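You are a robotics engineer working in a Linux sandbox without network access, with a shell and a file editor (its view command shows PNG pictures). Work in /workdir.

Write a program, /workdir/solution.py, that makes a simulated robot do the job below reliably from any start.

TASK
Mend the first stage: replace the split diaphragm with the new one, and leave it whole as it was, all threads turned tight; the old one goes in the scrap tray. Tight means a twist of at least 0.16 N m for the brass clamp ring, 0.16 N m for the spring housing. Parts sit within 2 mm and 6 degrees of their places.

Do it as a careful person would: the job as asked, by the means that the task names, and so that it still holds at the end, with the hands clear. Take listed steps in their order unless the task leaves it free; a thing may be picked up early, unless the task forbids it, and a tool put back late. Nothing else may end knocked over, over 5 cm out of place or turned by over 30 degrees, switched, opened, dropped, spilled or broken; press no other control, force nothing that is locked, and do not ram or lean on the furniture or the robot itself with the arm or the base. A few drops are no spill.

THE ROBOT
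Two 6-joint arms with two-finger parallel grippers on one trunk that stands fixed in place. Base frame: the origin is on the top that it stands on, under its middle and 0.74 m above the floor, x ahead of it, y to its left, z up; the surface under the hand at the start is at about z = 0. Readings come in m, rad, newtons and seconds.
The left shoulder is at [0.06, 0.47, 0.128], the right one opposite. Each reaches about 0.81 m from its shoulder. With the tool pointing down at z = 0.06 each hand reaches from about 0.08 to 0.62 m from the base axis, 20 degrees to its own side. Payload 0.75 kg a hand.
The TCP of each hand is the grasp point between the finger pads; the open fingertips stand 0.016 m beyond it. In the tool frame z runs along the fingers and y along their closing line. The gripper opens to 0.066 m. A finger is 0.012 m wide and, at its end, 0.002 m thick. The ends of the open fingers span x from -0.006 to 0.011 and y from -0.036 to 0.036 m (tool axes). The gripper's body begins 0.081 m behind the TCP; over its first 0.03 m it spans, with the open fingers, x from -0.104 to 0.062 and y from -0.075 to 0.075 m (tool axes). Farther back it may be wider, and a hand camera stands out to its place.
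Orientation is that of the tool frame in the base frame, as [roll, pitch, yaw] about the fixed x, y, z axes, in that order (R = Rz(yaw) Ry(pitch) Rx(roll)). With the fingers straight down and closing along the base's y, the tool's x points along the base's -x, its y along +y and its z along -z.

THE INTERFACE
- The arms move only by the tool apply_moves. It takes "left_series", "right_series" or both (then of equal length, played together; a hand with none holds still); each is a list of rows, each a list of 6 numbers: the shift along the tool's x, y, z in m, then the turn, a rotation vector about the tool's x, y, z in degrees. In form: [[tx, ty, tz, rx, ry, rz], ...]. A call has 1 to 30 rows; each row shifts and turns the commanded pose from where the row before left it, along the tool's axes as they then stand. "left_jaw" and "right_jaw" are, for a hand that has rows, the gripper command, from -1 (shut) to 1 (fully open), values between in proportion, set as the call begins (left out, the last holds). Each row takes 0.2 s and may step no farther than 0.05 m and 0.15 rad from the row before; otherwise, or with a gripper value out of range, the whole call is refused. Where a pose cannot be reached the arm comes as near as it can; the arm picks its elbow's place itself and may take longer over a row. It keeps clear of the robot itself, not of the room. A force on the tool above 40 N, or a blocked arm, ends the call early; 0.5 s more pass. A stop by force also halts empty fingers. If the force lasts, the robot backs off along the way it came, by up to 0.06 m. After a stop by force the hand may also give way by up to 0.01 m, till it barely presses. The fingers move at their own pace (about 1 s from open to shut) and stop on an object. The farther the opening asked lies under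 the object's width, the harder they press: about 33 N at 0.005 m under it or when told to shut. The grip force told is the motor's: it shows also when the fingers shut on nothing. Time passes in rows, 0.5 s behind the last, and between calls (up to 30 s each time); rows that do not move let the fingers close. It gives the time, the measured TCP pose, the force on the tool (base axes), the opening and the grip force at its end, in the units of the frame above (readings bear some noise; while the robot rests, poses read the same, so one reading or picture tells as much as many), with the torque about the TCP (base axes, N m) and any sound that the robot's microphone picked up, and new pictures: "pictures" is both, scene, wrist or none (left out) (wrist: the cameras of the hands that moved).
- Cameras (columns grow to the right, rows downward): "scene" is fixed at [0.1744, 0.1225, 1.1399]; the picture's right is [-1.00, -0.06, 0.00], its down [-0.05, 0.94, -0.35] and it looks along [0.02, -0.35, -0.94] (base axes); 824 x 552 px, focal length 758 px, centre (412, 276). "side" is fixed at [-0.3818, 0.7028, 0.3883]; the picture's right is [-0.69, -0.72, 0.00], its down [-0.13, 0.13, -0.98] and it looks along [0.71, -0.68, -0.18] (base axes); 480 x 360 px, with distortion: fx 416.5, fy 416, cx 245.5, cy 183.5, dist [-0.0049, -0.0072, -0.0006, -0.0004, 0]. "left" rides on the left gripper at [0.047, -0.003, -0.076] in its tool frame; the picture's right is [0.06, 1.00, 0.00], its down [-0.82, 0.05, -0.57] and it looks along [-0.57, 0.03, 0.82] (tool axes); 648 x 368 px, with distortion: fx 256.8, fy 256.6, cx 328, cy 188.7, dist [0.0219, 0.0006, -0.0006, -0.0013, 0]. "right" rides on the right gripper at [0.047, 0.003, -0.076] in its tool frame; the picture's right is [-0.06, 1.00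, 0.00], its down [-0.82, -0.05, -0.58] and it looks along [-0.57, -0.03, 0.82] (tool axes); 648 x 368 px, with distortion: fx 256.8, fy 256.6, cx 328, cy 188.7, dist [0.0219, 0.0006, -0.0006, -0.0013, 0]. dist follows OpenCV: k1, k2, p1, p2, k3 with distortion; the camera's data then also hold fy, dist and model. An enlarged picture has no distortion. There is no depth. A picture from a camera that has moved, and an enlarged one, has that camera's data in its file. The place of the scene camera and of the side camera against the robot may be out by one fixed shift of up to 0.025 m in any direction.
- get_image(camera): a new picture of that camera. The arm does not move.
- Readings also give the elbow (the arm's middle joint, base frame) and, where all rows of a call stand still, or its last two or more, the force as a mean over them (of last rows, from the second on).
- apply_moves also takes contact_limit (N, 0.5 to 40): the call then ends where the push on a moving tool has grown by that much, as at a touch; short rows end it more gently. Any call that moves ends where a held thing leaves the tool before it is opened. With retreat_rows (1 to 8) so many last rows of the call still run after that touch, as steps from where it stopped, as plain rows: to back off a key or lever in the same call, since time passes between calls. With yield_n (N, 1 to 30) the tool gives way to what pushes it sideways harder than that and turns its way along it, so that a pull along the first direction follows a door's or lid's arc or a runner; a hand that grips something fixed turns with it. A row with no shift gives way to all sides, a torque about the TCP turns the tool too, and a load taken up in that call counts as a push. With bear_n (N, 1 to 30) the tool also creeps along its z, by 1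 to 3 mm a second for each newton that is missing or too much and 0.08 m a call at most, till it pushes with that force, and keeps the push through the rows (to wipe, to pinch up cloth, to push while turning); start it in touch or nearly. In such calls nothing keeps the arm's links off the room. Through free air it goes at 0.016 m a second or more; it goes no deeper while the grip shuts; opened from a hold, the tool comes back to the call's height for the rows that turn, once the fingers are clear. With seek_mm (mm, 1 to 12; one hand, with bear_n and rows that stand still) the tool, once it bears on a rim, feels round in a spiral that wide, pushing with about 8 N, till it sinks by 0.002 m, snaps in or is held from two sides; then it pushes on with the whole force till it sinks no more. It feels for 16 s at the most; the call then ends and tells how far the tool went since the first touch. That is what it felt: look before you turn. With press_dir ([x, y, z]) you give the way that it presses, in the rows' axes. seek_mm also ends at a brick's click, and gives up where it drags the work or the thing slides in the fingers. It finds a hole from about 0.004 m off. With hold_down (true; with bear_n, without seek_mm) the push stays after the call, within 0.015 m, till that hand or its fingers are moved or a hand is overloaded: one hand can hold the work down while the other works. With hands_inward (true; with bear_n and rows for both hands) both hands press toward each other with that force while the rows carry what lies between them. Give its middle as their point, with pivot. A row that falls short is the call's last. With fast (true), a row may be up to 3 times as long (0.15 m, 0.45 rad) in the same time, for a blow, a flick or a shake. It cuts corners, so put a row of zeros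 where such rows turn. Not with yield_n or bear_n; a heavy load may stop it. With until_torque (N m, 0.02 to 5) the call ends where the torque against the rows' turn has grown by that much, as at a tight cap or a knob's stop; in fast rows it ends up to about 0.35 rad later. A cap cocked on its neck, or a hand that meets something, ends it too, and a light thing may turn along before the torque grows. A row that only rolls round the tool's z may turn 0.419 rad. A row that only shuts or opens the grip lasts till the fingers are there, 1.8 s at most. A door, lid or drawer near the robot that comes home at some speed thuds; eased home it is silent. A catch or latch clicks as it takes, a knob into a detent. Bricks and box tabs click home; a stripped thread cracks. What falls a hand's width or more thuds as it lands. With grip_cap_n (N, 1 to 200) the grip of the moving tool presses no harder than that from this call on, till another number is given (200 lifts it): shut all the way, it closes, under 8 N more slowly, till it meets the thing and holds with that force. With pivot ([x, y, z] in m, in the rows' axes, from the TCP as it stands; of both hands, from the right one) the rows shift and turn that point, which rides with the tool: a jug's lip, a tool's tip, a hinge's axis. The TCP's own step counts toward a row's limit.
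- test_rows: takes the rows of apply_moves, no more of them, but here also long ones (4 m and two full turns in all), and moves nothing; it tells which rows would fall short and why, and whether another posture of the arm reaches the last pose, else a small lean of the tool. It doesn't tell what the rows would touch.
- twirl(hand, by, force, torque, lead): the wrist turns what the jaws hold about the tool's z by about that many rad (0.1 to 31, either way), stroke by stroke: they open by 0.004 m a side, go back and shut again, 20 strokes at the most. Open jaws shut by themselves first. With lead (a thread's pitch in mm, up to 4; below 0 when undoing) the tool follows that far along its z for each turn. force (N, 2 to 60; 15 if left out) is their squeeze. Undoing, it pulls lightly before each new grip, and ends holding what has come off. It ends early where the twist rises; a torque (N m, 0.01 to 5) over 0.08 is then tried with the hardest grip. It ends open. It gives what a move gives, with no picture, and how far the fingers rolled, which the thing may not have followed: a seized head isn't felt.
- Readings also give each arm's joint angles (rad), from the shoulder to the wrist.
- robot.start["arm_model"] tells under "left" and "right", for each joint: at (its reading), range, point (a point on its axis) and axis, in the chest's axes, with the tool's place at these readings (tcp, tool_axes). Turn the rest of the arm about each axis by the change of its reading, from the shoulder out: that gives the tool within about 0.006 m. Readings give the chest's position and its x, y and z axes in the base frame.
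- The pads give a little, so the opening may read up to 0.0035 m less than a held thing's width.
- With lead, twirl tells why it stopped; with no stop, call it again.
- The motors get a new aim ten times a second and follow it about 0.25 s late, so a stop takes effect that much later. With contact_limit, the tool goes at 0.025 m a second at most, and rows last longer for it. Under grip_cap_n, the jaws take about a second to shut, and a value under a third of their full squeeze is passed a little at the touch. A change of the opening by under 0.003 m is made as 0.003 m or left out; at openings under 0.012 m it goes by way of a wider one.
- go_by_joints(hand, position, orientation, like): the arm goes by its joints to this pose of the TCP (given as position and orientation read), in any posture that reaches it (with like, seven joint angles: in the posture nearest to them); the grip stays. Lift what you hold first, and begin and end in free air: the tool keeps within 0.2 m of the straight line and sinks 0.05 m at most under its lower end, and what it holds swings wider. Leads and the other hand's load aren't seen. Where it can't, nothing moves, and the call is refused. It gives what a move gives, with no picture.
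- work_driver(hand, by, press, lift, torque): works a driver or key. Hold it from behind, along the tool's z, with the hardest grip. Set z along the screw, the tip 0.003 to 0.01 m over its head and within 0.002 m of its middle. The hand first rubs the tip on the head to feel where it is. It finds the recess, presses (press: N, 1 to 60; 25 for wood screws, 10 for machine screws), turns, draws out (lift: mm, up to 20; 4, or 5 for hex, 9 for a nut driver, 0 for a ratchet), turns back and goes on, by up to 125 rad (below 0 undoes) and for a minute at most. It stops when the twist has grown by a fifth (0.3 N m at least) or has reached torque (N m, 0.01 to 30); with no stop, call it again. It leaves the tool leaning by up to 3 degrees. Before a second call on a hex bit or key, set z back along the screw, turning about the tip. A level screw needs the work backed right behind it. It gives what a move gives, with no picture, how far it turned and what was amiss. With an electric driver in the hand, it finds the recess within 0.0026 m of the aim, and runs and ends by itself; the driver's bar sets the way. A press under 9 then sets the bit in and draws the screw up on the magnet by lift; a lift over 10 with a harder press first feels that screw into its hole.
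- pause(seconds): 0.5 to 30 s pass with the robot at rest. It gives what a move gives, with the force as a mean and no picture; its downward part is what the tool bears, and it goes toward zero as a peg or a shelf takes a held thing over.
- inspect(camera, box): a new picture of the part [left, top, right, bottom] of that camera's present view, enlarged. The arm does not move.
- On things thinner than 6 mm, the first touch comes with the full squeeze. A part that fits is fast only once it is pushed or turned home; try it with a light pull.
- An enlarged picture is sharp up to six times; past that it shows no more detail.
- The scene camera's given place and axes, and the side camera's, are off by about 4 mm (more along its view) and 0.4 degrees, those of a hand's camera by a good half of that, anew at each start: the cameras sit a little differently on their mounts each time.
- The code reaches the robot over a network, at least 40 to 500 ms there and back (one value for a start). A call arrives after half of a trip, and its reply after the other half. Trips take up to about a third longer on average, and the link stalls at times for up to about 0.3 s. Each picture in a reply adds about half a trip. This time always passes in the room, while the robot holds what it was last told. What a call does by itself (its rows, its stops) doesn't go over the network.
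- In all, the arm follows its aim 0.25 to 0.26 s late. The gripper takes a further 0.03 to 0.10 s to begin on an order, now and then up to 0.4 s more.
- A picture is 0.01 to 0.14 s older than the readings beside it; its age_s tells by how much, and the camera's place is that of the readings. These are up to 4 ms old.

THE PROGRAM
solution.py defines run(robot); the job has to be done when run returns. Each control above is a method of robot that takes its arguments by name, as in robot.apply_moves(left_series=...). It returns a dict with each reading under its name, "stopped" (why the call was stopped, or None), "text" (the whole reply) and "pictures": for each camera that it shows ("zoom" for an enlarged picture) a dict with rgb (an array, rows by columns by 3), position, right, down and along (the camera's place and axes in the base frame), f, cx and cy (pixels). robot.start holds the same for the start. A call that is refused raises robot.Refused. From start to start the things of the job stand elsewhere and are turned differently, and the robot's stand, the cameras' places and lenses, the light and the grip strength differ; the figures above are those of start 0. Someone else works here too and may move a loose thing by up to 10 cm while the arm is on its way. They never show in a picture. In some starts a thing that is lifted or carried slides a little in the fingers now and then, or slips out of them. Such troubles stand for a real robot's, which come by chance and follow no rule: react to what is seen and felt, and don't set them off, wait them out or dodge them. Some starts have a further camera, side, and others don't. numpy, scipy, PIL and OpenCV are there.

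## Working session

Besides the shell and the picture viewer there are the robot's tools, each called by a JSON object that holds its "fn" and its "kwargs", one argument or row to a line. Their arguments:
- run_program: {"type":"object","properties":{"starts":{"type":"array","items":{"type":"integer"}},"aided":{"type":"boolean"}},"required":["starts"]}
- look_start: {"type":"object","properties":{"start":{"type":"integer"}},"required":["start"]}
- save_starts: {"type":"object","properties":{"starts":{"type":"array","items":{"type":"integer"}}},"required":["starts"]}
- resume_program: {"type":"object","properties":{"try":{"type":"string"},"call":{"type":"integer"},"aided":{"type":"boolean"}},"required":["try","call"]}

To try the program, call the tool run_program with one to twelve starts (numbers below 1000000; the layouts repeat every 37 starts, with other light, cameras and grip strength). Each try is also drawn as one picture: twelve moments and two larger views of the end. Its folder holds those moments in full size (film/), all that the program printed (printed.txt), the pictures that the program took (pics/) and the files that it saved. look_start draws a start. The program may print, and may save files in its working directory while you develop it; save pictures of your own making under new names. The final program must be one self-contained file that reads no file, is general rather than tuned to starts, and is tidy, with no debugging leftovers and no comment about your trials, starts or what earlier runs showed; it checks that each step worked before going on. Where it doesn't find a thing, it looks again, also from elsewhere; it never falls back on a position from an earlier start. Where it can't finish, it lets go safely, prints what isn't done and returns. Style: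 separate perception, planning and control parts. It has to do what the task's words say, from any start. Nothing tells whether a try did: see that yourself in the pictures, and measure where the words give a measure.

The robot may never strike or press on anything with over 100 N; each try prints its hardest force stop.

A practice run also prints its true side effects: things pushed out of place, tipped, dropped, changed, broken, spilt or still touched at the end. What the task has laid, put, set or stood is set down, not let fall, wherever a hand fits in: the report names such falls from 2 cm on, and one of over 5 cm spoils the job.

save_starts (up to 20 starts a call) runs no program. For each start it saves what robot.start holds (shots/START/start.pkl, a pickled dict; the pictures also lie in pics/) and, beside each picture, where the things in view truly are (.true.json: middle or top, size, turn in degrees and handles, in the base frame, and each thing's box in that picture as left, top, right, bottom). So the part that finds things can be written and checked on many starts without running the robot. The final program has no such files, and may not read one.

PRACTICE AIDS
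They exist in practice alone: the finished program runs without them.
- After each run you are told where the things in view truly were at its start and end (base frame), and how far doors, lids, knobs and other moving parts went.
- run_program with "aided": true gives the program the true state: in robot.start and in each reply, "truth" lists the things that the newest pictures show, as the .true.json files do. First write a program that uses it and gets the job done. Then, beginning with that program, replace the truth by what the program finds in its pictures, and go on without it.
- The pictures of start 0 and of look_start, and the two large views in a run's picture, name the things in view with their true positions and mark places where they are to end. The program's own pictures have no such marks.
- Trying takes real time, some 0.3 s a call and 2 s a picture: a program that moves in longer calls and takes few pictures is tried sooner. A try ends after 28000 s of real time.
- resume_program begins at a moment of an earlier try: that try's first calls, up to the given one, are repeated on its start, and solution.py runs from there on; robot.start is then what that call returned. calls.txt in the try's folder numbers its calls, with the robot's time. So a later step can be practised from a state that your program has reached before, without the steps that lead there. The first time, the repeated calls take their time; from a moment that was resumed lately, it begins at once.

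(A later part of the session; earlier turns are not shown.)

{"fn": "run_program", "kwargs": {
  "starts": [173,175,176,177,185,186,187,188,189,190,191,192],
  "aided": true
}}

```text
start 173: the program ran to its end; ended at 708 s after 484 calls; force stops 0; side effects: none; picture: runs/058_start173/film.png
truly, at the start (base frame, m): first stage body middle [0.282, -0.327, 0.045], turned -82.0 degrees; new diaphragm middle [0.308, -0.533, 0.023], turned -107.0 degrees; spring housing middle [0.282, -0.327, 0.108], turned -82.0 degrees; reducer scrap top [0.301, -0.142, 0.004], turned -74.0 degrees; first stage leaflet middle [0.509, -0.343, 0.133], turned -101.0 degrees; orange towel middle [0.247, 0.31, 0.019], its own corners [[0.218, 0.262, 0.003], [0.162, 0.346, 0.003], [0.197, 0.359, 0.04], [0.371, 0.226, 0.003]], 36% lying open; new part board middle [0.304, -0.532, 0.009], turned -107.0 degrees; scrap tray middle [0.301, -0.142, 0.011], turned -74.0 degrees
truly, at the end (base frame, m): first stage body middle [0.278, -0.325, 0.045], turned -79.0 degrees; spring housing middle [0.278, -0.325, 0.108], turned 157.0 degrees; split diaphragm middle [0.291, -0.141, 0.01], turned -22.0 degrees; reducer scrap top [0.301, -0.141, 0.004], turned -74.0 degrees; first stage leaflet middle [0.509, -0.343, 0.133], turned -101.0 degrees; scrap tray middle [0.301, -0.141, 0.011], turned -74.0 degrees; new part board middle [0.303, -0.532, 0.009], turned -107.0 degrees; orange towel middle [0.247, 0.31, 0.019], its own corners [[0.218, 0.262, 0.003], [0.162, 0.346, 0.003], [0.197, 0.359, 0.04], [0.371, 0.226, 0.003]], 36% lying open

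start 175: the program ran to its end; ended at 774 s after 492 calls; force stops 0; side effects: none; picture: runs/058_start175/film.png
truly, at the start (base frame, m): first stage body middle [0.267, -0.33, 0.045], turned -97.0 degrees; new diaphragm middle [0.275, -0.491, 0.023], turned -123.0 degrees; spring housing middle [0.267, -0.33, 0.108], turned -97.0 degrees; reducer scrap top [0.303, -0.131, 0.004], turned -84.0 degrees; new part board middle [0.272, -0.489, 0.009], turned -123.0 degrees; orange towel middle [0.247, 0.31, 0.019], its own corners [[0.218, 0.262, 0.003], [0.162, 0.346, 0.003], [0.197, 0.359, 0.04], [0.371, 0.226, 0.003]], 36% lying open; first stage leaflet middle [0.509, -0.264, 0.133], turned -96.0 degrees
truly, at the end (base frame, m): first stage body middle [0.265, -0.329, 0.045], turned -95.0 degrees; new diaphragm middle [0.265, -0.329, 0.091], turned 0.0 degrees; spring housing middle [0.265, -0.329, 0.108], turned 136.0 degrees; split diaphragm middle [0.292, -0.126, 0.01], turned -41.0 degrees; reducer scrap top [0.303, -0.13, 0.004], turned -84.0 degrees; new part board middle [0.271, -0.489, 0.009], turned -123.0 degrees; first stage leaflet middle [0.509, -0.264, 0.133], turned -96.0 degrees; scrap tray middle [0.303, -0.13, 0.011], turned -84.0 degrees; orange towel middle [0.247, 0.31, 0.019], its own corners [[0.218, 0.262, 0.003], [0.162, 0.346, 0.003], [0.197, 0.359, 0.04], [0.371, 0.226, 0.003]], 36% lying open

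start 176: the program ran to its end; ended at 680 s after 504 calls; force stops 0; side effects: none; picture: runs/058_start176/film.png
truly, at the start (base frame, m): first stage body middle [0.271, -0.309, 0.045], turned -85.0 degrees; new diaphragm middle [0.286, -0.525, 0.023], turned -54.0 degrees; spring housing middle [0.271, -0.309, 0.108], turned -85.0 degrees; reducer scrap top [0.303, -0.132, 0.004], turned -99.0 degrees; first stage leaflet middle [0.498, -0.362, 0.133], turned -82.0 degrees; orange towel middle [0.248, 0.31, 0.019], its own corners [[0.218, 0.262, 0.003], [0.162, 0.346, 0.003], [0.197, 0.359, 0.04], [0.371, 0.225, 0.003]], 36% lying open; scrap tray middle [0.303, -0.132, 0.011], turned -99.0 degrees; new part board middle [0.283, -0.528, 0.009], turned -54.0 degrees
truly, at the end (base frame, m): first stage body middle [0.27, -0.309, 0.045], turned -85.0 degrees; new diaphragm middle [0.27, -0.309, 0.091], turned 74.0 degrees; spring housing middle [0.27, -0.309, 0.108], turned 149.0 degrees; split diaphragm middle [0.29, -0.131, 0.01], turned -32.0 degrees; reducer scrap top [0.303, -0.132, 0.004], turned -99.0 degrees; first stage leaflet middle [0.498, -0.362, 0.133], turned -82.0 degrees; scrap tray middle [0.303, -0.132, 0.011], turned -99.0 degrees; new part board middle [0.283, -0.528, 0.009], turned -54.0 degrees; orange towel middle [0.248, 0.31, 0.019], its own corners [[0.218, 0.262, 0.003], [0.162, 0.346, 0.003], [0.197, 0.359, 0.04], [0.371, 0.225, 0.003]], 36% lying open

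start 177: the program ran to its end; ended at 692 s after 469 calls; force stops 0; side effects: none; picture: runs/058_start177/film.png
truly, at the start (base frame, m): first stage body middle [0.292, -0.325, 0.045], turned -83.0 degrees; new diaphragm middle [0.288, -0.52, 0.023], turned -77.0 degrees; spring housing middle [0.292, -0.325, 0.108], turned -83.0 degrees; reducer scrap top [0.304, -0.097, 0.004], turned -94.0 degrees; first stage leaflet middle [0.488, -0.311, 0.133], turned -85.0 degrees; orange towel middle [0.247, 0.31, 0.019], its own corners [[0.218, 0.262, 0.003], [0.162, 0.346, 0.003], [0.197, 0.359, 0.04], [0.371, 0.226, 0.003]], 36% lying open; new part board middle [0.284, -0.52, 0.009], turned -77.0 degrees; scrap tray middle [0.304, -0.097, 0.011], turned -94.0 degrees
truly, at the end (base frame, m): first stage body middle [0.292, -0.325, 0.045], turned -83.0 degrees; new diaphragm middle [0.292, -0.325, 0.091], turned 44.0 degrees; spring housing middle [0.292, -0.325, 0.108], turned 156.0 degrees; split diaphragm middle [0.295, -0.097, 0.01], turned -24.0 degrees; reducer scrap top [0.304, -0.098, 0.004], turned -94.0 degrees; first stage leaflet middle [0.488, -0.311, 0.133], turned -85.0 degrees; new part board middle [0.284, -0.52, 0.009], turned -77.0 degrees; scrap tray middle [0.304, -0.098, 0.011], turned -94.0 degrees; orange towel middle [0.247, 0.31, 0.019], its own corners [[0.218, 0.262, 0.003], [0.162, 0.346, 0.003], [0.197, 0.359, 0.04], [0.371, 0.226, 0.003]], 36% lying open

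start 185: the program ran to its end; ended at 752 s after 490 calls; force stops 0; side effects: none; picture: runs/058_start185/film.png
truly, at the start (base frame, m): first stage body middle [0.273, -0.318, 0.045], turned -115.0 degrees; new diaphragm middle [0.281, -0.492, 0.023], turned -112.0 degrees; spring housing middle [0.273, -0.318, 0.108], turned -115.0 degrees; reducer scrap top [0.303, -0.118, 0.004], turned -102.0 degrees; first stage leaflet middle [0.485, -0.27, 0.133], turned -87.0 degrees; new part board middle [0.278, -0.49, 0.009], turned -112.0 degrees; orange towel middle [0.248, 0.31, 0.019], its own corners [[0.218, 0.262, 0.003], [0.162, 0.346, 0.003], [0.197, 0.359, 0.04], [0.371, 0.225, 0.003]], 36% lying open; scrap tray middle [0.303, -0.118, 0.011], turned -102.0 degrees
truly, at the end (base frame, m): first stage body middle [0.272, -0.318, 0.045], turned -114.0 degrees; new diaphragm middle [0.272, -0.318, 0.091], turned 13.0 degrees; spring housing middle [0.272, -0.318, 0.108], turned 124.0 degrees; split diaphragm middle [0.29, -0.118, 0.01], turned -61.0 degrees; reducer scrap top [0.304, -0.118, 0.004], turned -102.0 degrees; first stage leaflet middle [0.485, -0.27, 0.133], turned -87.0 degrees; new part board middle [0.277, -0.49, 0.009], turned -112.0 degrees; scrap tray middle [0.304, -0.118, 0.011], turned -102.0 degrees; orange towel middle [0.248, 0.31, 0.019], its own corners [[0.218, 0.262, 0.003], [0.162, 0.346, 0.003], [0.197, 0.359, 0.04], [0.371, 0.225, 0.003]], 36% lying open

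start 186: the program ran to its end; ended at 784 s after 486 calls; force stops 0; side effects: none; picture: runs/058_start186/film.png
truly, at the start (base frame, m): first stage body middle [0.291, -0.349, 0.045], turned -81.0 degrees; new diaphragm middle [0.314, -0.533, 0.023], turned -89.0 degrees; spring housing middle [0.291, -0.349, 0.108], turned -81.0 degrees; reducer scrap top [0.319, -0.114, 0.004], turned -79.0 degrees; orange towel middle [0.248, 0.31, 0.019], its own corners [[0.218, 0.262, 0.003], [0.162, 0.346, 0.003], [0.197, 0.359, 0.04], [0.371, 0.225, 0.003]], 36% lying open; first stage leaflet middle [0.508, -0.289, 0.133], turned -93.0 degrees; new part board middle [0.31, -0.533, 0.009], turned -89.0 degrees
truly, at the end (base frame, m): first stage body middle [0.29, -0.349, 0.045], turned -81.0 degrees; new diaphragm middle [0.29, -0.348, 0.091], turned 27.0 degrees; spring housing middle [0.29, -0.349, 0.108], turned 156.0 degrees; split diaphragm middle [0.308, -0.115, 0.01], turned -16.0 degrees; reducer scrap top [0.319, -0.115, 0.004], turned -79.0 degrees; first stage leaflet middle [0.508, -0.289, 0.133], turned -93.0 degrees; new part board middle [0.31, -0.533, 0.009], turned -89.0 degrees; scrap tray middle [0.319, -0.115, 0.011], turned -79.0 degrees; orange towel middle [0.248, 0.31, 0.019], its own corners [[0.218, 0.262, 0.003], [0.162, 0.346, 0.003], [0.197, 0.359, 0.04], [0.371, 0.225, 0.003]], 36% lying open

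start 187: the program ran to its end; ended at 696 s after 475 calls; force stops 0; side effects: none; picture: runs/058_start187/film.png
truly, at the start (base frame, m): first stage body middle [0.275, -0.31, 0.045], turned -82.0 degrees; new diaphragm middle [0.3, -0.526, 0.023], turned -57.0 degrees; spring housing middle [0.275, -0.31, 0.108], turned -82.0 degrees; reducer scrap top [0.311, -0.132, 0.004], turned -91.0 degrees; first stage leaflet middle [0.505, -0.304, 0.133], turned -98.0 degrees; new part board middle [0.296, -0.528, 0.009], turned -57.0 degrees; orange towel middle [0.247, 0.31, 0.019], its own corners [[0.218, 0.262, 0.003], [0.162, 0.346, 0.003], [0.197, 0.359, 0.04], [0.371, 0.226, 0.003]], 36% lying open; scrap tray middle [0.311, -0.132, 0.011], turned -91.0 degrees
truly, at the end (base frame, m): first stage body middle [0.274, -0.31, 0.045], turned -81.0 degrees; new diaphragm middle [0.275, -0.31, 0.091], turned 68.0 degrees; spring housing middle [0.274, -0.31, 0.108], turned 155.0 degrees; split diaphragm middle [0.3, -0.134, 0.01], turned -28.0 degrees; reducer scrap top [0.311, -0.132, 0.004], turned -91.0 degrees; first stage leaflet middle [0.505, -0.304, 0.133], turned -98.0 degrees; scrap tray middle [0.311, -0.132, 0.011], turned -91.0 degrees; new part board middle [0.297, -0.528, 0.009], turned -57.0 degrees; orange towel middle [0.247, 0.31, 0.019], its own corners [[0.218, 0.262, 0.003], [0.162, 0.346, 0.003], [0.197, 0.359, 0.04], [0.371, 0.226, 0.003]], 36% lying open

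start 188: the program ran to its end; ended at 710 s after 475 calls; force stops 0; side effects: none; picture: runs/058_start188/film.png
truly, at the start (base frame, m): first stage body middle [0.285, -0.335, 0.045], turned -83.0 degrees; new diaphragm middle [0.308, -0.487, 0.023], turned -81.0 degrees; spring housing middle [0.285, -0.335, 0.108], turned -83.0 degrees; reducer scrap top [0.309, -0.127, 0.004], turned -87.0 degrees; first stage leaflet middle [0.505, -0.319, 0.133], turned -85.0 degrees; orange towel middle [0.248, 0.31, 0.019], its own corners [[0.218, 0.262, 0.003], [0.162, 0.346, 0.003], [0.197, 0.359, 0.04], [0.371, 0.225, 0.003]], 36% lying open; new part board middle [0.304, -0.487, 0.009], turned -81.0 degrees; scrap tray middle [0.309, -0.127, 0.011], turned -87.0 degrees
truly, at the end (base frame, m): first stage body middle [0.284, -0.335, 0.045], turned -83.0 degrees; new diaphragm middle [0.284, -0.336, 0.091], turned 38.0 degrees; spring housing middle [0.284, -0.335, 0.108], turned 155.0 degrees; split diaphragm middle [0.298, -0.125, 0.01], turned -23.0 degrees; reducer scrap top [0.309, -0.127, 0.004], turned -87.0 degrees; first stage leaflet middle [0.505, -0.319, 0.133], turned -85.0 degrees; new part board middle [0.303, -0.487, 0.009], turned -81.0 degrees; scrap tray middle [0.309, -0.127, 0.011], turned -87.0 degrees; orange towel middle [0.248, 0.31, 0.019], its own corners [[0.218, 0.262, 0.003], [0.162, 0.346, 0.003], [0.197, 0.359, 0.04], [0.371, 0.225, 0.003]], 36% lying open

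start 189: the program ran to its end; ended at 693 s after 498 calls; force stops 0; side effects: none; picture: runs/058_start189/film.png
truly, at the start (base frame, m): first stage body middle [0.268, -0.306, 0.045], turned -88.0 degrees; new diaphragm middle [0.317, -0.534, 0.023], turned -112.0 degrees; spring housing middle [0.268, -0.306, 0.108], turned -88.0 degrees; reducer scrap top [0.315, -0.132, 0.004], turned -84.0 degrees; first stage leaflet middle [0.512, -0.342, 0.133], turned -83.0 degrees; new part board middle [0.313, -0.533, 0.009], turned -112.0 degrees; orange towel middle [0.247, 0.31, 0.019], its own corners [[0.218, 0.262, 0.003], [0.162, 0.346, 0.003], [0.197, 0.359, 0.04], [0.371, 0.226, 0.003]], 36% lying open; scrap tray middle [0.315, -0.132, 0.011], turned -84.0 degrees
truly, at the end (base frame, m): first stage body middle [0.267, -0.306, 0.045], turned -87.0 degrees; new diaphragm middle [0.268, -0.306, 0.091], turned 15.0 degrees; spring housing middle [0.267, -0.306, 0.108], turned 150.0 degrees; split diaphragm middle [0.306, -0.13, 0.01], turned -35.0 degrees; reducer scrap top [0.315, -0.132, 0.004], turned -84.0 degrees; first stage leaflet middle [0.512, -0.342, 0.133], turned -83.0 degrees; scrap tray middle [0.315, -0.132, 0.011], turned -84.0 degrees; new part board middle [0.313, -0.533, 0.009], turned -112.0 degrees; orange towel middle [0.247, 0.31, 0.019], its own corners [[0.218, 0.262, 0.003], [0.162, 0.346, 0.003], [0.197, 0.359, 0.04], [0.371, 0.226, 0.003]], 36% lying open

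start 190: the program ran to its end; ended at 735 s after 481 calls; force stops 0; side effects: none; picture: runs/058_start190/film.png
truly, at the start (base frame, m): first stage body middle [0.283, -0.334, 0.045], turned -102.0 degrees; new diaphragm middle [0.271, -0.535, 0.023], turned -109.0 degrees; spring housing middle [0.283, -0.334, 0.108], turned -102.0 degrees; reducer scrap top [0.32, -0.135, 0.004], turned -82.0 degrees; first stage leaflet middle [0.493, -0.336, 0.133], turned -91.0 degrees; scrap tray middle [0.32, -0.135, 0.011], turned -82.0 degrees; orange towel middle [0.248, 0.31, 0.019], its own corners [[0.218, 0.262, 0.003], [0.162, 0.346, 0.003], [0.197, 0.359, 0.04], [0.371, 0.225, 0.003]], 36% lying open; new part board middle [0.267, -0.534, 0.009], turned -109.0 degrees
truly, at the end (base frame, m): first stage body middle [0.282, -0.334, 0.045], turned -101.0 degrees; new diaphragm middle [0.283, -0.334, 0.091], turned 11.0 degrees; spring housing middle [0.282, -0.334, 0.108], turned 134.0 degrees; split diaphragm middle [0.31, -0.134, 0.01], turned -41.0 degrees; reducer scrap top [0.32, -0.135, 0.004], turned -82.0 degrees; first stage leaflet middle [0.493, -0.336, 0.133], turned -91.0 degrees; scrap tray middle [0.32, -0.135, 0.011], turned -82.0 degrees; new part board middle [0.267, -0.534, 0.009], turned -109.0 degrees; orange towel middle [0.248, 0.31, 0.019], its own corners [[0.218, 0.262, 0.003], [0.162, 0.346, 0.003], [0.197, 0.359, 0.04], [0.371, 0.225, 0.003]], 36% lying open

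start 191: the program ran to its end; ended at 711 s after 473 calls; force stops 0; side effects: none; picture: runs/058_start191/film.png
truly, at the start (base frame, m): first stage body middle [0.278, -0.3, 0.045], turned -110.0 degrees; new diaphragm middle [0.309, -0.493, 0.023], turned -101.0 degrees; spring housing middle [0.278, -0.3, 0.108], turned -110.0 degrees; reducer scrap top [0.303, -0.123, 0.004], turned -87.0 degrees; first stage leaflet middle [0.502, -0.268, 0.133], turned -95.0 degrees; new part board middle [0.305, -0.492, 0.009], turned -101.0 degrees; orange towel middle [0.247, 0.31, 0.019], its own corners [[0.218, 0.262, 0.003], [0.162, 0.346, 0.003], [0.197, 0.359, 0.04], [0.371, 0.226, 0.003]], 36% lying open; scrap tray middle [0.303, -0.123, 0.011], turned -87.0 degrees
truly, at the end (base frame, m): first stage body middle [0.277, -0.3, 0.045], turned -110.0 degrees; new diaphragm middle [0.277, -0.3, 0.091], turned 25.0 degrees; spring housing middle [0.277, -0.3, 0.108], turned 127.0 degrees; split diaphragm middle [0.292, -0.123, 0.01], turned -57.0 degrees; reducer scrap top [0.303, -0.123, 0.004], turned -87.0 degrees; first stage leaflet middle [0.502, -0.268, 0.133], turned -95.0 degrees; scrap tray middle [0.303, -0.123, 0.011], turned -87.0 degrees; new part board middle [0.305, -0.492, 0.009], turned -101.0 degrees; orange towel middle [0.247, 0.31, 0.019], its own corners [[0.218, 0.262, 0.003], [0.162, 0.346, 0.003], [0.197, 0.359, 0.04], [0.371, 0.226, 0.003]], 36% lying open

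start 192: the program ran to its end; ended at 654 s after 475 calls; force stops 0; side effects: none; picture: runs/058_start192/film.png
truly, at the start (base frame, m): first stage body middle [0.273, -0.298, 0.045], turned -99.0 degrees; new diaphragm middle [0.295, -0.514, 0.023], turned -59.0 degrees; spring housing middle [0.273, -0.298, 0.108], turned -99.0 degrees; reducer scrap top [0.31, -0.14, 0.004], turned -90.0 degrees; orange towel middle [0.248, 0.31, 0.019], its own corners [[0.218, 0.262, 0.003], [0.162, 0.346, 0.003], [0.197, 0.359, 0.04], [0.371, 0.225, 0.003]], 36% lying open; first stage leaflet middle [0.483, -0.297, 0.133], turned -95.0 degrees; new part board middle [0.292, -0.516, 0.009], turned -59.0 degrees; scrap tray middle [0.31, -0.14, 0.011], turned -90.0 degrees
truly, at the end (base frame, m): first stage body middle [0.272, -0.297, 0.045], turned -98.0 degrees; spring housing middle [0.272, -0.297, 0.108], turned 139.0 degrees; split diaphragm middle [0.299, -0.139, 0.01], turned -47.0 degrees; reducer scrap top [0.31, -0.14, 0.004], turned -90.0 degrees; first stage leaflet middle [0.483, -0.297, 0.133], turned -95.0 degrees; scrap tray middle [0.31, -0.14, 0.011], turned -90.0 degrees; new part board middle [0.292, -0.516, 0.009], turned -59.0 degrees; orange towel middle [0.248, 0.31, 0.019], its own corners [[0.218, 0.262, 0.003], [0.162, 0.346, 0.003], [0.197, 0.359, 0.04], [0.371, 0.225, 0.003]], 36% lying open
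```

```bash
cd /workdir && cat final.sh && ls && grep -E "Trying to|GAVE UP|ALL DONE|Traceback|!!|is tight" runs/058_start*/out.txt | head -80
```

```text
#!/bin/bash
cat src/[a-e]_*.py > solution.py; awk 'length>120 {print FNR": "length}' solution.py; python3 -c "import solution"; rm -rf __pycache__; wc -l solution.py
a1.py
a2.py
a3.py
a4.py
audit.py
dev2.py
devlib.py
drift.py
ds.sh
e1.py
e10.py
e11.py
e2.py
e20.py
e21.py
e22.py
e23.py
e24.py
e25.py
e26.py
e27.py
e28.py
e29.py
e3.py
e30.py
e31.py
e32.py
e33.py
e34.py
e35.py
e4.py
e5.py
e6.py
e7.py
e8.py
e9.py
ed.py
ev.py
fails.sh
fin.py
final.sh
fitstat.py
hy.py
ins.py
lag.py
last.sh
mk.sh
mont.py
moved.py
o.sh
off.py
pics
plot.py
rs.sh
runs
sd.py
shapes0.py
shots
solution.py
src
src_v1
src_v10
src_v2
src_v3
src_v4
src_v5
src_v6
src_v7
src_v8
src_v9
start0
sub.py
t1.py
t10.py
t11.py
t12.py
t13.py
t14.py
t15.py
t16.py
t17.py
t18.py
t19.py
t2.py
t20.py
t21.py
t22.py
t23.py
t24.py
t25.py
t26.py
t27.py
t28.py
t29.py
t3.py
t30.py
t31.py
t32.py
t33.py
t34.py
t35.py
t36.py
t4.py
t5.py
t6.py
t7.py
t8.py
t9.py
vis.py
runs/058_start173/out.txt:The clamp ring is tight, at a twist of 0.36 N m.
runs/058_start173/out.txt:The spring housing is tight, at a twist of 0.58 N m.
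runs/058_start173/out.txt:ALL DONE
runs/058_start175/out.txt:The clamp ring is tight, at a twist of 0.41 N m.
runs/058_start175/out.txt:The spring housing is tight, at a twist of 0.48 N m.
runs/058_start175/out.txt:ALL DONE
runs/058_start176/out.txt:The clamp ring is tight, at a twist of 0.45 N m.
runs/058_start176/out.txt:The spring housing is tight, at a twist of 0.37 N m.
runs/058_start176/out.txt:ALL DONE
runs/058_start177/out.txt:The clamp ring is tight, at a twist of 0.36 N m.
runs/058_start177/out.txt:The spring housing is tight, at a twist of 0.50 N m.
runs/058_start177/out.txt:ALL DONE
runs/058_start185/out.txt:The clamp ring is tight, at a twist of 0.54 N m.
runs/058_start185/out.txt:The spring housing is tight, at a twist of 0.36 N m.
runs/058_start185/out.txt:ALL DONE
runs/058_start186/out.txt:The clamp ring is tight, at a twist of 0.44 N m.
runs/058_start186/out.txt:The spring housing is tight, at a twist of 0.37 N m.
runs/058_start186/out.txt:ALL DONE
runs/058_start187/out.txt:The clamp ring is tight, at a twist of 0.41 N m.
runs/058_start187/out.txt:The spring housing is tight, at a twist of 0.41 N m.
runs/058_start187/out.txt:ALL DONE
runs/058_start188/out.txt:The clamp ring is tight, at a twist of 0.43 N m.
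runs/058_start188/out.txt:The spring housing is tight, at a twist of 0.40 N m.
runs/058_start188/out.txt:ALL DONE
runs/058_start189/out.txt:The clamp ring is tight, at a twist of 0.49 N m.
runs/058_start189/out.txt:The spring housing is tight, at a twist of 0.37 N m.
runs/058_start189/out.txt:ALL DONE
runs/058_start190/out.txt:The clamp ring is tight, at a twist of 0.36 N m.
runs/058_start190/out.txt:The spring housing is tight, at a twist of 0.38 N m.
runs/058_start190/out.txt:ALL DONE
runs/058_start191/out.txt:The clamp ring is tight, at a twist of 0.40 N m.
runs/058_start191/out.txt:The spring housing is tight, at a twist of 0.49 N m.
runs/058_start191/out.txt:ALL DONE
runs/058_start192/out.txt:The clamp ring is tight, at a twist of 0.46 N m.
runs/058_start192/out.txt:The spring housing is tight, at a twist of 0.49 N m.
runs/058_start192/out.txt:ALL DONE
```

```bash
cd /workdir && ./final.sh && sed -n 1,520p solution.py
```

```text
1745 solution.py
"""Replace the split diaphragm of a regulator's first stage, using the right arm.

Pictures of the holder first tell how the arm and its camera differ from their readings.
The upper parts are then taken off and stood on the table, the diaphragm is changed, and
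all goes back on in reverse order.  Each part is measured with the hand camera before it
is taken, while it is held and after it is let go.

The file has four parts: geometry, perception, planning and control.  The job at the end
strings them together.  Lengths are in metres and angles in radians.
"""
import itertools
from contextlib import suppress
from dataclasses import dataclass, replace
from functools import partial

import cv2
import numpy as np
from scipy.ndimage import gaussian_filter1d, map_coordinates
from scipy.optimize import least_squares
from scipy.spatial.transform import Rotation

MM = 1e-3
UP = np.array([0.0, 0.0, 1.0])
UPRIGHT = (0.0, 0.0)  # the tool's lean: about the line along which the fingers close, and sideways
LEVEL = (0.0, 0.0)    # a part's tilt: about the base's x and y


class Trouble(Exception):
    """A step could not be done."""


# =============================================================================
# Geometry
# =============================================================================

def turn(vector):
    """Rotation matrix of a rotation vector."""
    return cv2.Rodrigues(np.asarray(vector, float))[0]


def turn_vector(matrix):
    return Rotation.from_matrix(matrix).as_rotvec()


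def about_z(angle):
    return turn([0.0, 0.0, angle])


def tilted(tilt):
    """The axes of a part with this tilt."""
    return turn([tilt[0], tilt[1], 0.0])


def pointing_down(yaw, lean=UPRIGHT):
    """Tool axes with the fingers down; at yaw 0 the camera is on the robot's side."""
    return about_z(yaw) @ turn([lean[1], 0.0, 0.0]) @ turn([0.0, lean[0], 0.0]) @ np.diag([-1.0, 1.0, -1.0])


def lean_along(axis, yaw):
    """The lean at which the tool, turned to this yaw, points down an axis."""
    ahead, left, up = about_z(-yaw) @ axis
    return float(np.arcsin(ahead)), float(-np.arctan2(left, up))


def at_height(xy, z):
    return np.array([xy[0], xy[1], z], float)


def norm(vector):
    return float(np.linalg.norm(vector))


class Chain:
    """Kinematics of the six moving joints of the right arm, in the base frame."""

    MOVING = [0, 1, 3, 4, 5, 6]

    def __init__(self, start):
        model = start["arm_model"]["right"]
        chest = np.array(start["chest position"], float)
        self.home = np.array(model["at"], float)[self.MOVING]
        self.points = np.array(model["point"], float)[self.MOVING] + chest
        axes = np.array(model["axis"], float)[self.MOVING]
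        self.axes = axes / np.linalg.norm(axes, axis=1, keepdims=True)
        self.tcp = np.array(model["tcp"], float) + chest
        self.tool = Rotation.from_matrix(np.array(model["tool_axes"], float).T).as_matrix()

    def _walk(self, joints):
        rot, shift, frames = np.eye(3), np.zeros(3), []
        for point, axis, angle in zip(self.points, self.axes, joints - self.home):
            frames.append((rot @ point + shift, rot @ axis))
            step = turn(axis * angle)
            shift = shift + rot @ (point - step @ point)
            rot = rot @ step
        return rot @ self.tcp + shift, rot @ self.tool, frames

    def forward(self, joints):
        return self._walk(joints)[:2]

    def jacobian(self, joints, point=(0.0, 0.0, 0.0)):
        """Motion of a point that rides with the tool, and the tool's turn, per joint."""
        tcp, axes, frames = self._walk(joints)
        origins, directions = (np.array(column) for column in zip(*frames))
        return np.vstack([np.cross(directions, tcp + axes @ point - origins).T, directions.T])

    def inverse(self, position, axes, seed):
        joints = np.array(seed, float)
        for _ in range(40):
            tcp, now = self.forward(joints)
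            error = np.r_[position - tcp, turn_vector(axes @ now.T)]
            if norm(error) < 1e-7:
                return joints
            step = np.linalg.lstsq(self.jacobian(joints), error, rcond=1e-6)[0]
            joints += step * min(1.0, 0.4 / np.abs(step).max())
        raise Trouble("a pose is out of the arm's reach")


# =============================================================================
# Perception
# =============================================================================

PLATE_HALF = np.array([72.0, 58.0]) * MM  # the holder's plate
PLATE_TOP = 17.5 * MM
TRAY_HALF = np.array([55.0, 45.0]) * MM
TRAY_RIM, TRAY_FLOOR = 22 * MM, 4 * MM
BOARD_TOP = 17 * MM                       # where the new diaphragm is offered
HOUSING_TOP = 143.3 * MM
HOUSING_HOLE = 3.9 * MM
FINGERTIP = 16.0 * MM                     # beyond the TCP
FULL_OPENING = 66.0 * MM

# The housing on its side.
LYING_TILT = 1.83
LYING_PROFILE = np.array([(0, 24, 35), (22, 13, 13)]) * MM  # from above: places from its middle on, half widths
LYING_MIDDLE = 24 * MM                                      # its middle's height
LYING_NECK = np.array([28, 0, 16.5]) * MM                   # from the table under its middle

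# One open finger's outline near its end as the camera sees it: from, to, outward (tool frame, mm).
FINGER_OUTLINE = [((8.7, 33.0, 16.0), (-0.9, 33.0, 16.0), (0, -1, 0)),
                  ((-0.9, 33.0, 16.0), (-2.8, 33.2, 10.0), (-1, 0, 0)),
                  ((8.5, 35.3, 16.0), (7.2, 40.0, 16.0), (1, 0, 0))]

# Mixes of red, green and blue.
RED = (1.0, 0.0, 0.0)
BRIGHT = (0.33, 0.34, 0.33)
WARM = (1.0, 0.0, -1.0)
WOOD = np.array([0.205, 0.0, -0.22])  # the table's hue without a cast, as logarithms of red, green and blue


def picture_pose(picture):
    axes = np.array([picture["right"], picture["down"], picture["along"]], float).T
    return np.array(picture["position"], float), Rotation.from_matrix(axes).as_matrix()


def sample(image, pixels):
    return map_coordinates(image, [pixels[..., 1], pixels[..., 0]], order=1, mode="nearest")


def soften(gaps, scale):
    """Residuals whose squares grow only slowly beyond scale, so that stray edges count little."""
    return np.sign(gaps) * scale * np.sqrt(np.log1p((gaps / scale) ** 2))


class Rig:
    """The arm and its camera as they truly are.

    The errors are six joint offsets, the camera's shift and turn on its seat, and a lift.
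    """

    SPREAD = np.r_[1e-5, 0.004, 0.004, 0.08, 0.08, 0.08, [2.5 * MM] * 3, [0.004] * 3, 1.5 * MM]

    def __init__(self, chain, reading):
        self.chain = chain
        tcp, axes = read_pose(reading)
        place, view = picture_pose(reading["pictures"]["right"])
        self.seat = axes.T @ (place - tcp), axes.T @ view
        self.errors = np.zeros(13)
        self.gains = np.ones(3, np.float32)  # that take out the camera's colour cast
        self.whole_view = View(reading["pictures"]["right"], self, chain.home)

    @property
    def offsets(self):
        return self.errors[:6]

    def balance(self, view):
        """Learn the colour cast from a view of the table, whose warmer half is wood, and rid that view of it."""
        warmth = view.warmth()
        hues = np.log(view.rgb[warmth >= np.median(warmth)] + 1.0)
        change = np.exp(WOOD - np.median(hues - hues[:, 1:2], axis=0)).astype(np.float32)
        view.rgb, self.gains = view.rgb * change, self.gains * change

    def joints_of(self, picture, seed):
        """The joint readings at which a picture was taken."""
        place, view = picture_pose(picture)
        axes = view @ self.seat[1].T
        return self.chain.inverse(place - axes @ self.seat[0], axes, seed)

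    def tool(self, joints):
        tcp, axes = self.chain.forward(joints + self.offsets)
        return tcp + self.errors[12] * UP, axes

    def joints_for(self, tcp, axes, seed):
        return self.chain.inverse(tcp - self.errors[12] * UP, axes, seed + self.offsets) - self.offsets

    def camera_in_tool(self):
        return self.seat[0] + self.errors[6:9], turn(self.errors[9:12]) @ self.seat[1]

    def camera(self, joints):
        tcp, axes = self.tool(joints)
        place, view = self.camera_in_tool()
        return tcp + axes @ place, axes @ view


def read_pose(reading):
    return (np.array(reading["right_position"], float),
            Rotation.from_euler("xyz", reading["right_orientation"]).as_matrix())


class View:
    """A picture of the hand camera, placed by the rig."""

    def __init__(self, picture, rig, seed, opening=FULL_OPENING):
        self.rgb = np.asarray(picture["rgb"], np.float32) * rig.gains
        self.opening = opening
        self.focal = np.array([picture["f"], picture.get("fy", picture["f"])], float)
        self.centre = np.array([picture["cx"], picture["cy"]], float) - 0.5
        self.distortion = picture.get("dist")
        self.rig = rig
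        self.joints = rig.joints_of(picture, seed)
        self.place()

    def place(self):
        self.position, self.axes = self.rig.camera(self.joints)

    def from_tool(self, points):
        tcp, axes = self.rig.tool(self.joints)
        return tcp + np.asarray(points) @ axes.T

    def project(self, points):
        local = (np.asarray(points) - self.position) @ self.axes
        depth = np.maximum(local[..., 2], 1e-3)
        x, y = local[..., 0] / depth, local[..., 1] / depth
        if self.distortion is not None:
            k1, k2, p1, p2, k3 = self.distortion
            r = np.minimum(x * x + y * y, 4.0)
            gain = 1 + r * (k1 + r * (k2 + r * k3))
            x, y = (x * gain + 2 * p1 * x * y + p2 * (r + 2 * x * x),
                    y * gain + 2 * p2 * x * y + p1 * (r + 2 * y * y))
        return np.stack([x, y], -1) * self.focal + self.centre

    def shows(self, pixels, margin=3):
        rows, columns = self.rgb.shape[:2]
        return ((pixels[..., 0] > margin) & (pixels[..., 0] < columns - 1 - margin)
                & (pixels[..., 1] > margin) & (pixels[..., 1] < rows - 1 - margin))

    def sees(self, points):
        """Which points are in the picture and not behind a finger."""
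        tcp, axes = self.rig.tool(self.joints)
        eye = self.rig.camera_in_tool()[0]
        rays = (points - tcp) @ axes - eye
        to_tips = (FINGERTIP - eye[2]) / np.maximum(rays[..., 2:], 1e-6)
        to_back = (eye[0] + 10 * MM) / np.maximum(-rays[..., :1], 1e-6)
        crossing = eye + rays * np.minimum(np.minimum(to_tips, to_back), 1.0)
        hidden = (np.abs(crossing[..., 1]) > self.opening / 2 - 0.5 * MM) & (crossing[..., 0] < 10 * MM)
        return self.shows(self.project(points)) & ~hidden

    def channel(self, mix):
        return self.rgb @ np.array(mix, np.float32)

    def lightness(self):
        return np.log(self.channel(BRIGHT) + 12.0)

    def warmth(self):
        """About 0.2 on wood, 0 on white and grey, and -0.12 on the holder's plate."""
        return self.channel(WARM) / (self.rgb[..., 0] + self.rgb[..., 2] + 20.0)

    def normals(self, points, along, outward):
        """Pixels of an outline's points and its outward normals in the picture."""
        pixels = self.project(points)
        tangent = self.project(points + 1e-5 * along) - pixels
        normal = np.stack([tangent[:, 1], -tangent[:, 0]], -1)
        normal /= np.linalg.norm(normal, axis=1, keepdims=True) + 1e-12
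        side = np.sum((self.project(points + 1e-5 * outward) - pixels) * normal, axis=1)
        return pixels, normal * np.where(side < 0, -1.0, 1.0)[:, None]

    def trace(self, image, pixels, normals, span):
        """Where the image rises most steeply along each normal, within span (an angle)."""
        reach = max(span * self.focal[0], 2.5)
        steps = np.arange(-reach - 2, reach + 2, 0.2)
        profile = sample(image, pixels[:, None] + steps[None, :, None] * normals[:, None])
        slope = gaussian_filter1d(profile, 5, axis=1, order=1)[:, 10:-10] * 5
        best = slope.argmax(axis=1)
        edges = pixels + steps[10:-10][best][:, None] * normals
        inside = (best > 0) & (best < slope.shape[1] - 1) & self.shows(edges)
        return edges, np.where(inside, slope.max(axis=1), 0.0)

    def from_above(self, image, low, high, z, cell):
        """The image spread on a level plane, and which of its cells are in view."""
        x, y = np.meshgrid(np.arange(low[0], high[0], cell), np.arange(low[1], high[1], cell), indexing="ij")
        points = np.stack([x, y, np.full_like(x, z)], -1)
        return sample(image, self.project(points)), self.sees(points), points


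class Edges:
    """Edge points found in a view, with the model points that they belong to."""

    def __init__(self, view, model, edges, normals, good):
        self.view, self.model = view, model[good]
        self.edges, self.normals, self.good = edges[good], normals[good], good

    def misfit(self, points):
        """Distances of the placed model points from their edges, in mrad."""
        gap = np.sum((self.view.project(points) - self.edges) * self.normals, axis=1)
        return 1e3 * gap / self.view.focal[0]


def in_base(frame, points):
    """Points of a level frame (x, y, yaw) in the base frame."""
    return points @ about_z(frame[2]).T + [frame[0], frame[1], 0.0]


def ring_points(radius, z, count=72, arc=np.pi, middle=0.0):
    """Points of a level circle about the z axis, and their outward directions."""
    angles = middle + arc * np.linspace(-1, 1, count, endpoint=False)
    outward = np.stack([np.cos(angles), np.sin(angles), np.zeros(count)], -1)
    return radius * outward + z * UP, outward


def peaks(places, scores, floor, apart):
    """The few places that score best, no two of them close together."""
    best = []
    while len(best) < 3 and np.any(scores > floor):
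        best.append(places[scores.argmax()])
        scores = np.where(np.linalg.norm((places - best[-1])[:, :2], axis=1) < apart, floor, scores)
    return best


def spot_outline(view, likeness, profile, z, near, reach, floor):
    """Where, as (x, y, yaw), a level outline best covers the cells whose likeness is 1, not -1.

    The outline's profile holds places along its middle line and its half widths there.
    """
    along, half = profile
    cell, size = 3 * MM, reach + np.hypot(along[-1], half[-1]) + 20 * MM
    values, seen, points = view.from_above(np.clip(likeness, -1.0, 1.0), near[:2] - size, near[:2] + size, z, cell)
    values = np.where(seen, values + 1.0, 0.0).astype(np.float32)
    x, y = np.meshgrid(*[np.arange(-38, 39) * cell] * 2, indexing="ij")
    yaws, scores = np.arange(0, 2 * np.pi, 0.06), []
    for yaw in yaws:
        u, v = np.cos(yaw) * x + np.sin(yaw) * y, np.cos(yaw) * y - np.sin(yaw) * x
        out = np.maximum(abs(u) - along[-1], abs(v) - np.interp(u, along, half))
        inner, outer = (out < 0) & (out > -25 * MM), (out > 0) & (out < 18 * MM)
        stencil = (inner / inner.sum() - outer / outer.sum()).astype(np.float32)
        scores.append(cv2.filter2D(values, -1, stencil, borderType=cv2.BORDER_CONSTANT))
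    allowed = np.linalg.norm(points[..., :2] - near[:2], axis=-1) < reach
    poses = np.dstack([points[..., :2], yaws[np.argmax(scores, axis=0)]])
    return peaks(poses[allowed], np.max(scores, axis=0)[allowed], floor, along[-1])


def spot_plate(view, near, reach):
    """Rough (x, y, yaw) of the holder, whose plate is bluish, or None."""
    bluish = np.where(view.channel(BRIGHT) > 150, -1.0, (0.12 - view.warmth()) / 0.2)
    return next(iter(spot_outline(view, bluish, PLATE_HALF[:, None], PLATE_TOP, near, reach, 0.75)), None)


def spot_tray(view, near, reach):
    """(x, y, yaw) of the red tray, or None."""
    red, green, blue = np.moveaxis(view.rgb + 8.0, -1, 0)
    redness = np.log(red * blue / green ** 2) / 0.2 - 1.8
    return next(iter(spot_outline(view, redness, TRAY_HALF[:, None], 0.75 * TRAY_RIM, near, reach, 0.9)), None)


def spot_lying_housing(view, near, reach):
    """For each silvery patch that could be the housing on its side, guesses at its neck's place and its tilt."""
    bright = view.channel(BRIGHT)
    silvery = np.minimum((0.07 - view.warmth()) / 0.04, (bright / np.median(bright) - 0.65) / 0.1)
    return [[(in_base((x, y, yaw), LYING_NECK), LYING_TILT * about_z(yaw)[:2, 1])
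             for yaw in heading + 0.07 * np.array([0, 1, -1, 2, -2, 3, -3])]
            for x, y, heading in spot_outline(view, silvery, LYING_PROFILE, LYING_MIDDLE, near, reach, 1.1)]


def spot_blue_disc(view, near, reach):
    """Rough place of the blue diaphragm near a place of about its height, or None."""
    cell = 1 * MM
    red, _, blue = np.moveaxis(view.rgb + 10.0, -1, 0)
    values, seen, points = view.from_above(np.log(blue / red), near[:2] - reach, near[:2] + reach, near[2], cell)
    values = np.where(seen, np.clip(values / 0.2 - 2.8, -1.0, 1.0), -1.0).astype(np.float32)
    out = np.hypot(*np.meshgrid(*[np.arange(-24, 25) * cell] * 2))
    disc, around = (out > 7 * MM) & (out < 12 * MM), (out > 16 * MM) & (out < 24 * MM)
    score = cv2.filter2D(values, -1, (disc / disc.sum() - around / around.sum()).astype(np.float32))
    peak = np.unravel_index(score.argmax(), score.shape)
    return points[peak] if score[peak] > 1.1 else None


def plate_edges(view, holder, span):
    """The plate's upper edges, where they stand against the wood."""
    spread = np.linspace(-0.9, 0.9, 30)[:, None]
    sides = np.array([[1.0, 0, 0], [-1.0, 0, 0], [0, 1.0, 0], [0, -1.0, 0]])
    half = np.r_[PLATE_HALF, 0.0]
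    model = np.vstack([(side + spread * np.cross(UP, side)) * half + PLATE_TOP * UP for side in sides])
    points = in_base(holder, model)
    outward = np.repeat(sides, len(spread), axis=0) @ about_z(holder[2]).T
    pixels, normals = view.normals(points, np.cross(UP, outward), outward)
    edges, strength = view.trace(view.channel(WARM), pixels, normals, span)
    beside = normals * max(2.5, 0.008 * view.focal[0])
    warmth = view.warmth()
    good = ((strength > 3) & (sample(warmth, edges - beside) < 0.0) & (sample(warmth, edges + beside) > 0.1)
            & (np.sum((view.position - points) * outward, axis=1) < span * 0.2))
    return Edges(view, model, edges, normals, good)


def housing_edges(view, holder, span):
    """The rim of the black hole in the housing's top."""
    model, outward = ring_points(HOUSING_HOLE, HOUSING_TOP, 40)
    outward = outward @ about_z(holder[2]).T
    pixels, normals = view.normals(in_base(holder, model), np.cross(UP, outward), outward)
    edges, strength = view.trace(view.lightness(), pixels, normals, span)
    return Edges(view, model, edges, normals, strength > 0.05)


def finger_edges(view, span):
    """The outlines of the two open fingertips against a lighter ground."""
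    model, along, outward = [], [], []
    for side in (-1.0, 1.0):
        for start, end, out in FINGER_OUTLINE:
            start, end, out = (np.array(v) * [1.0, side, 1.0] * MM for v in (start, end, out))
            for share in np.linspace(0.15, 0.85, 12):
                model.append(start + share * (end - start))
                along.append((end - start) / norm(end - start))
                outward.append(out / MM)
    model = np.array(model)
    axes = view.rig.tool(view.joints)[1]
    pixels, normals = view.normals(view.from_tool(model), np.array(along) @ axes.T, np.array(outward) @ axes.T)
    edges, strength = view.trace(np.log(view.channel(RED) + 30.0), pixels, normals, span)
    return Edges(view, model, edges, normals, strength > 0.05)


def calibrate(rig, holder, views, finger_view=None, spans=(0.02, 0.01)):
    """Fit the rig's errors and the holder's place to views of the closed first stage.

    Returns the holder's place and the share of the expected edge points that fit.
    """
    everything = views + ([finger_view] if finger_view else [])
    for span in spans:
        for view in everything:
            view.place()
        fixed = [plate_edges(view, holder, span) for view in views]
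        if span < 0.035:
            fixed += [housing_edges(view, holder, span) for view in views]
        fingers = [finger_edges(finger_view, span)] if finger_view else []

        def gaps(values):
            rig.errors = values[:13]
            for view in everything:
                view.place()
            parts = [found.misfit(in_base(values[13:], found.model)) for found in fixed]
            parts += [found.misfit(found.view.from_tool(found.model)) for found in fingers] * 2
            return np.concatenate(parts)

        def costs(values):
            return np.r_[soften(gaps(values), 100 * span) / (250 * span), values[:13] / Rig.SPREAD]

        values = least_squares(costs, np.r_[rig.errors, holder], max_nfev=25,
                               x_scale=np.r_[Rig.SPREAD, 0.02, 0.02, 0.1]).x
        fitting, holder = np.sum(np.abs(gaps(values)) < 2.5), values[13:]
    return holder, fitting / (110.0 * len(views) + 144 * len(fingers))


def follow_holder(view, holder, spans=(0.04, 0.015, 0.008)):
    """The holder's place by its plate's edges, and how many edge points bear it out."""
    for span in spans:
        found = plate_edges(view, holder, span)

        def gaps(values):
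            return found.misfit(in_base(values, found.model))

        before = holder
        holder = least_squares(lambda v: np.r_[soften(gaps(v), 100 * span), (v - before) / [0.02, 0.02, 0.2]],
                               holder, x_scale=[0.01, 0.01, 0.1], max_nfev=25).x
    return holder, int(np.sum(np.abs(gaps(holder)) < 2.5))


class Shape:
    """A round part as the camera sees it, in mm from the middle of its underside.

    Its circles are (radius, height); its solids, which may hide them, (bore, radius, from, to).
    """

    COUNT = 72

    def __init__(self, circles, solids):
        self.solids = np.array(solids) * MM
        self.points = np.array([ring_points(radius * MM, z * MM, self.COUNT)[0] for radius, z in circles])

    def placed(self, place, tilt=LEVEL):
        return place + self.points @ tilted(tilt).T

    def hides(self, place, points, eye):
        """Which points it hides from an eye when it stands level at a place."""
        starts, rays = points - place, eye - points
        nearest = -np.sum((starts * rays)[..., :2], axis=-1) / np.sum(rays[..., :2] ** 2, axis=-1)
        hidden = np.zeros(points.shape[:-1], bool)
        for bore, radius, low, high in self.solids:
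            enters, leaves = np.clip(np.sort([(z - starts[..., 2]) / rays[..., 2] for z in (low, high)], 0), 0.002, 1)
            shares = np.array([enters, leaves, np.clip(nearest, enters, leaves)])
            out = np.linalg.norm((starts + shares[..., None] * rays)[..., :2], axis=-1)
            hidden |= (leaves > enters) & (out.min(axis=0) < radius) & (out.max(axis=0) > bore)
        return hidden


BODY_SHAPE = Shape([(13.65, 88.9), (15.2, 90), (20.15, 83), (21.15, 81), (22.6, 74.1)],
                   [(13.8, 15.1, 82, 88.8), (0, 20, 74, 81)])
DIAPHRAGM_SHAPE = Shape([(13.15, 2.3), (6.55, 2.4), (4.55, 11.6), (3.72, 12.5)],
                        [(0, 13.0, 0, 2.1), (0, 4.4, 2.3, 11.5)])
THRUST_RING_SHAPE = Shape([(13.1, 7.3), (9.55, 7.3), (12.5, 7.9), (10.15, 7.9), (13.1, 0.5), (9.55, 0.5)],
                          [(9.7, 12.95, 0.4, 7.3)])
CLAMP_RING_SHAPE = Shape([(10.55, 17.85), (18.6, 18.1), (10.6, 14.8)],
                         [(10.7, 18.4, 14.9, 17.9), (15, 19.5, 0, 16.5)])
PAD_SHAPE = Shape([(8.85, 7.45), (5.15, 16.5), (4.13, 17.5), (8.87, 0.2)],
                  [(0, 8.7, 0, 7.3), (0, 5, 7.5, 16.3)])
```

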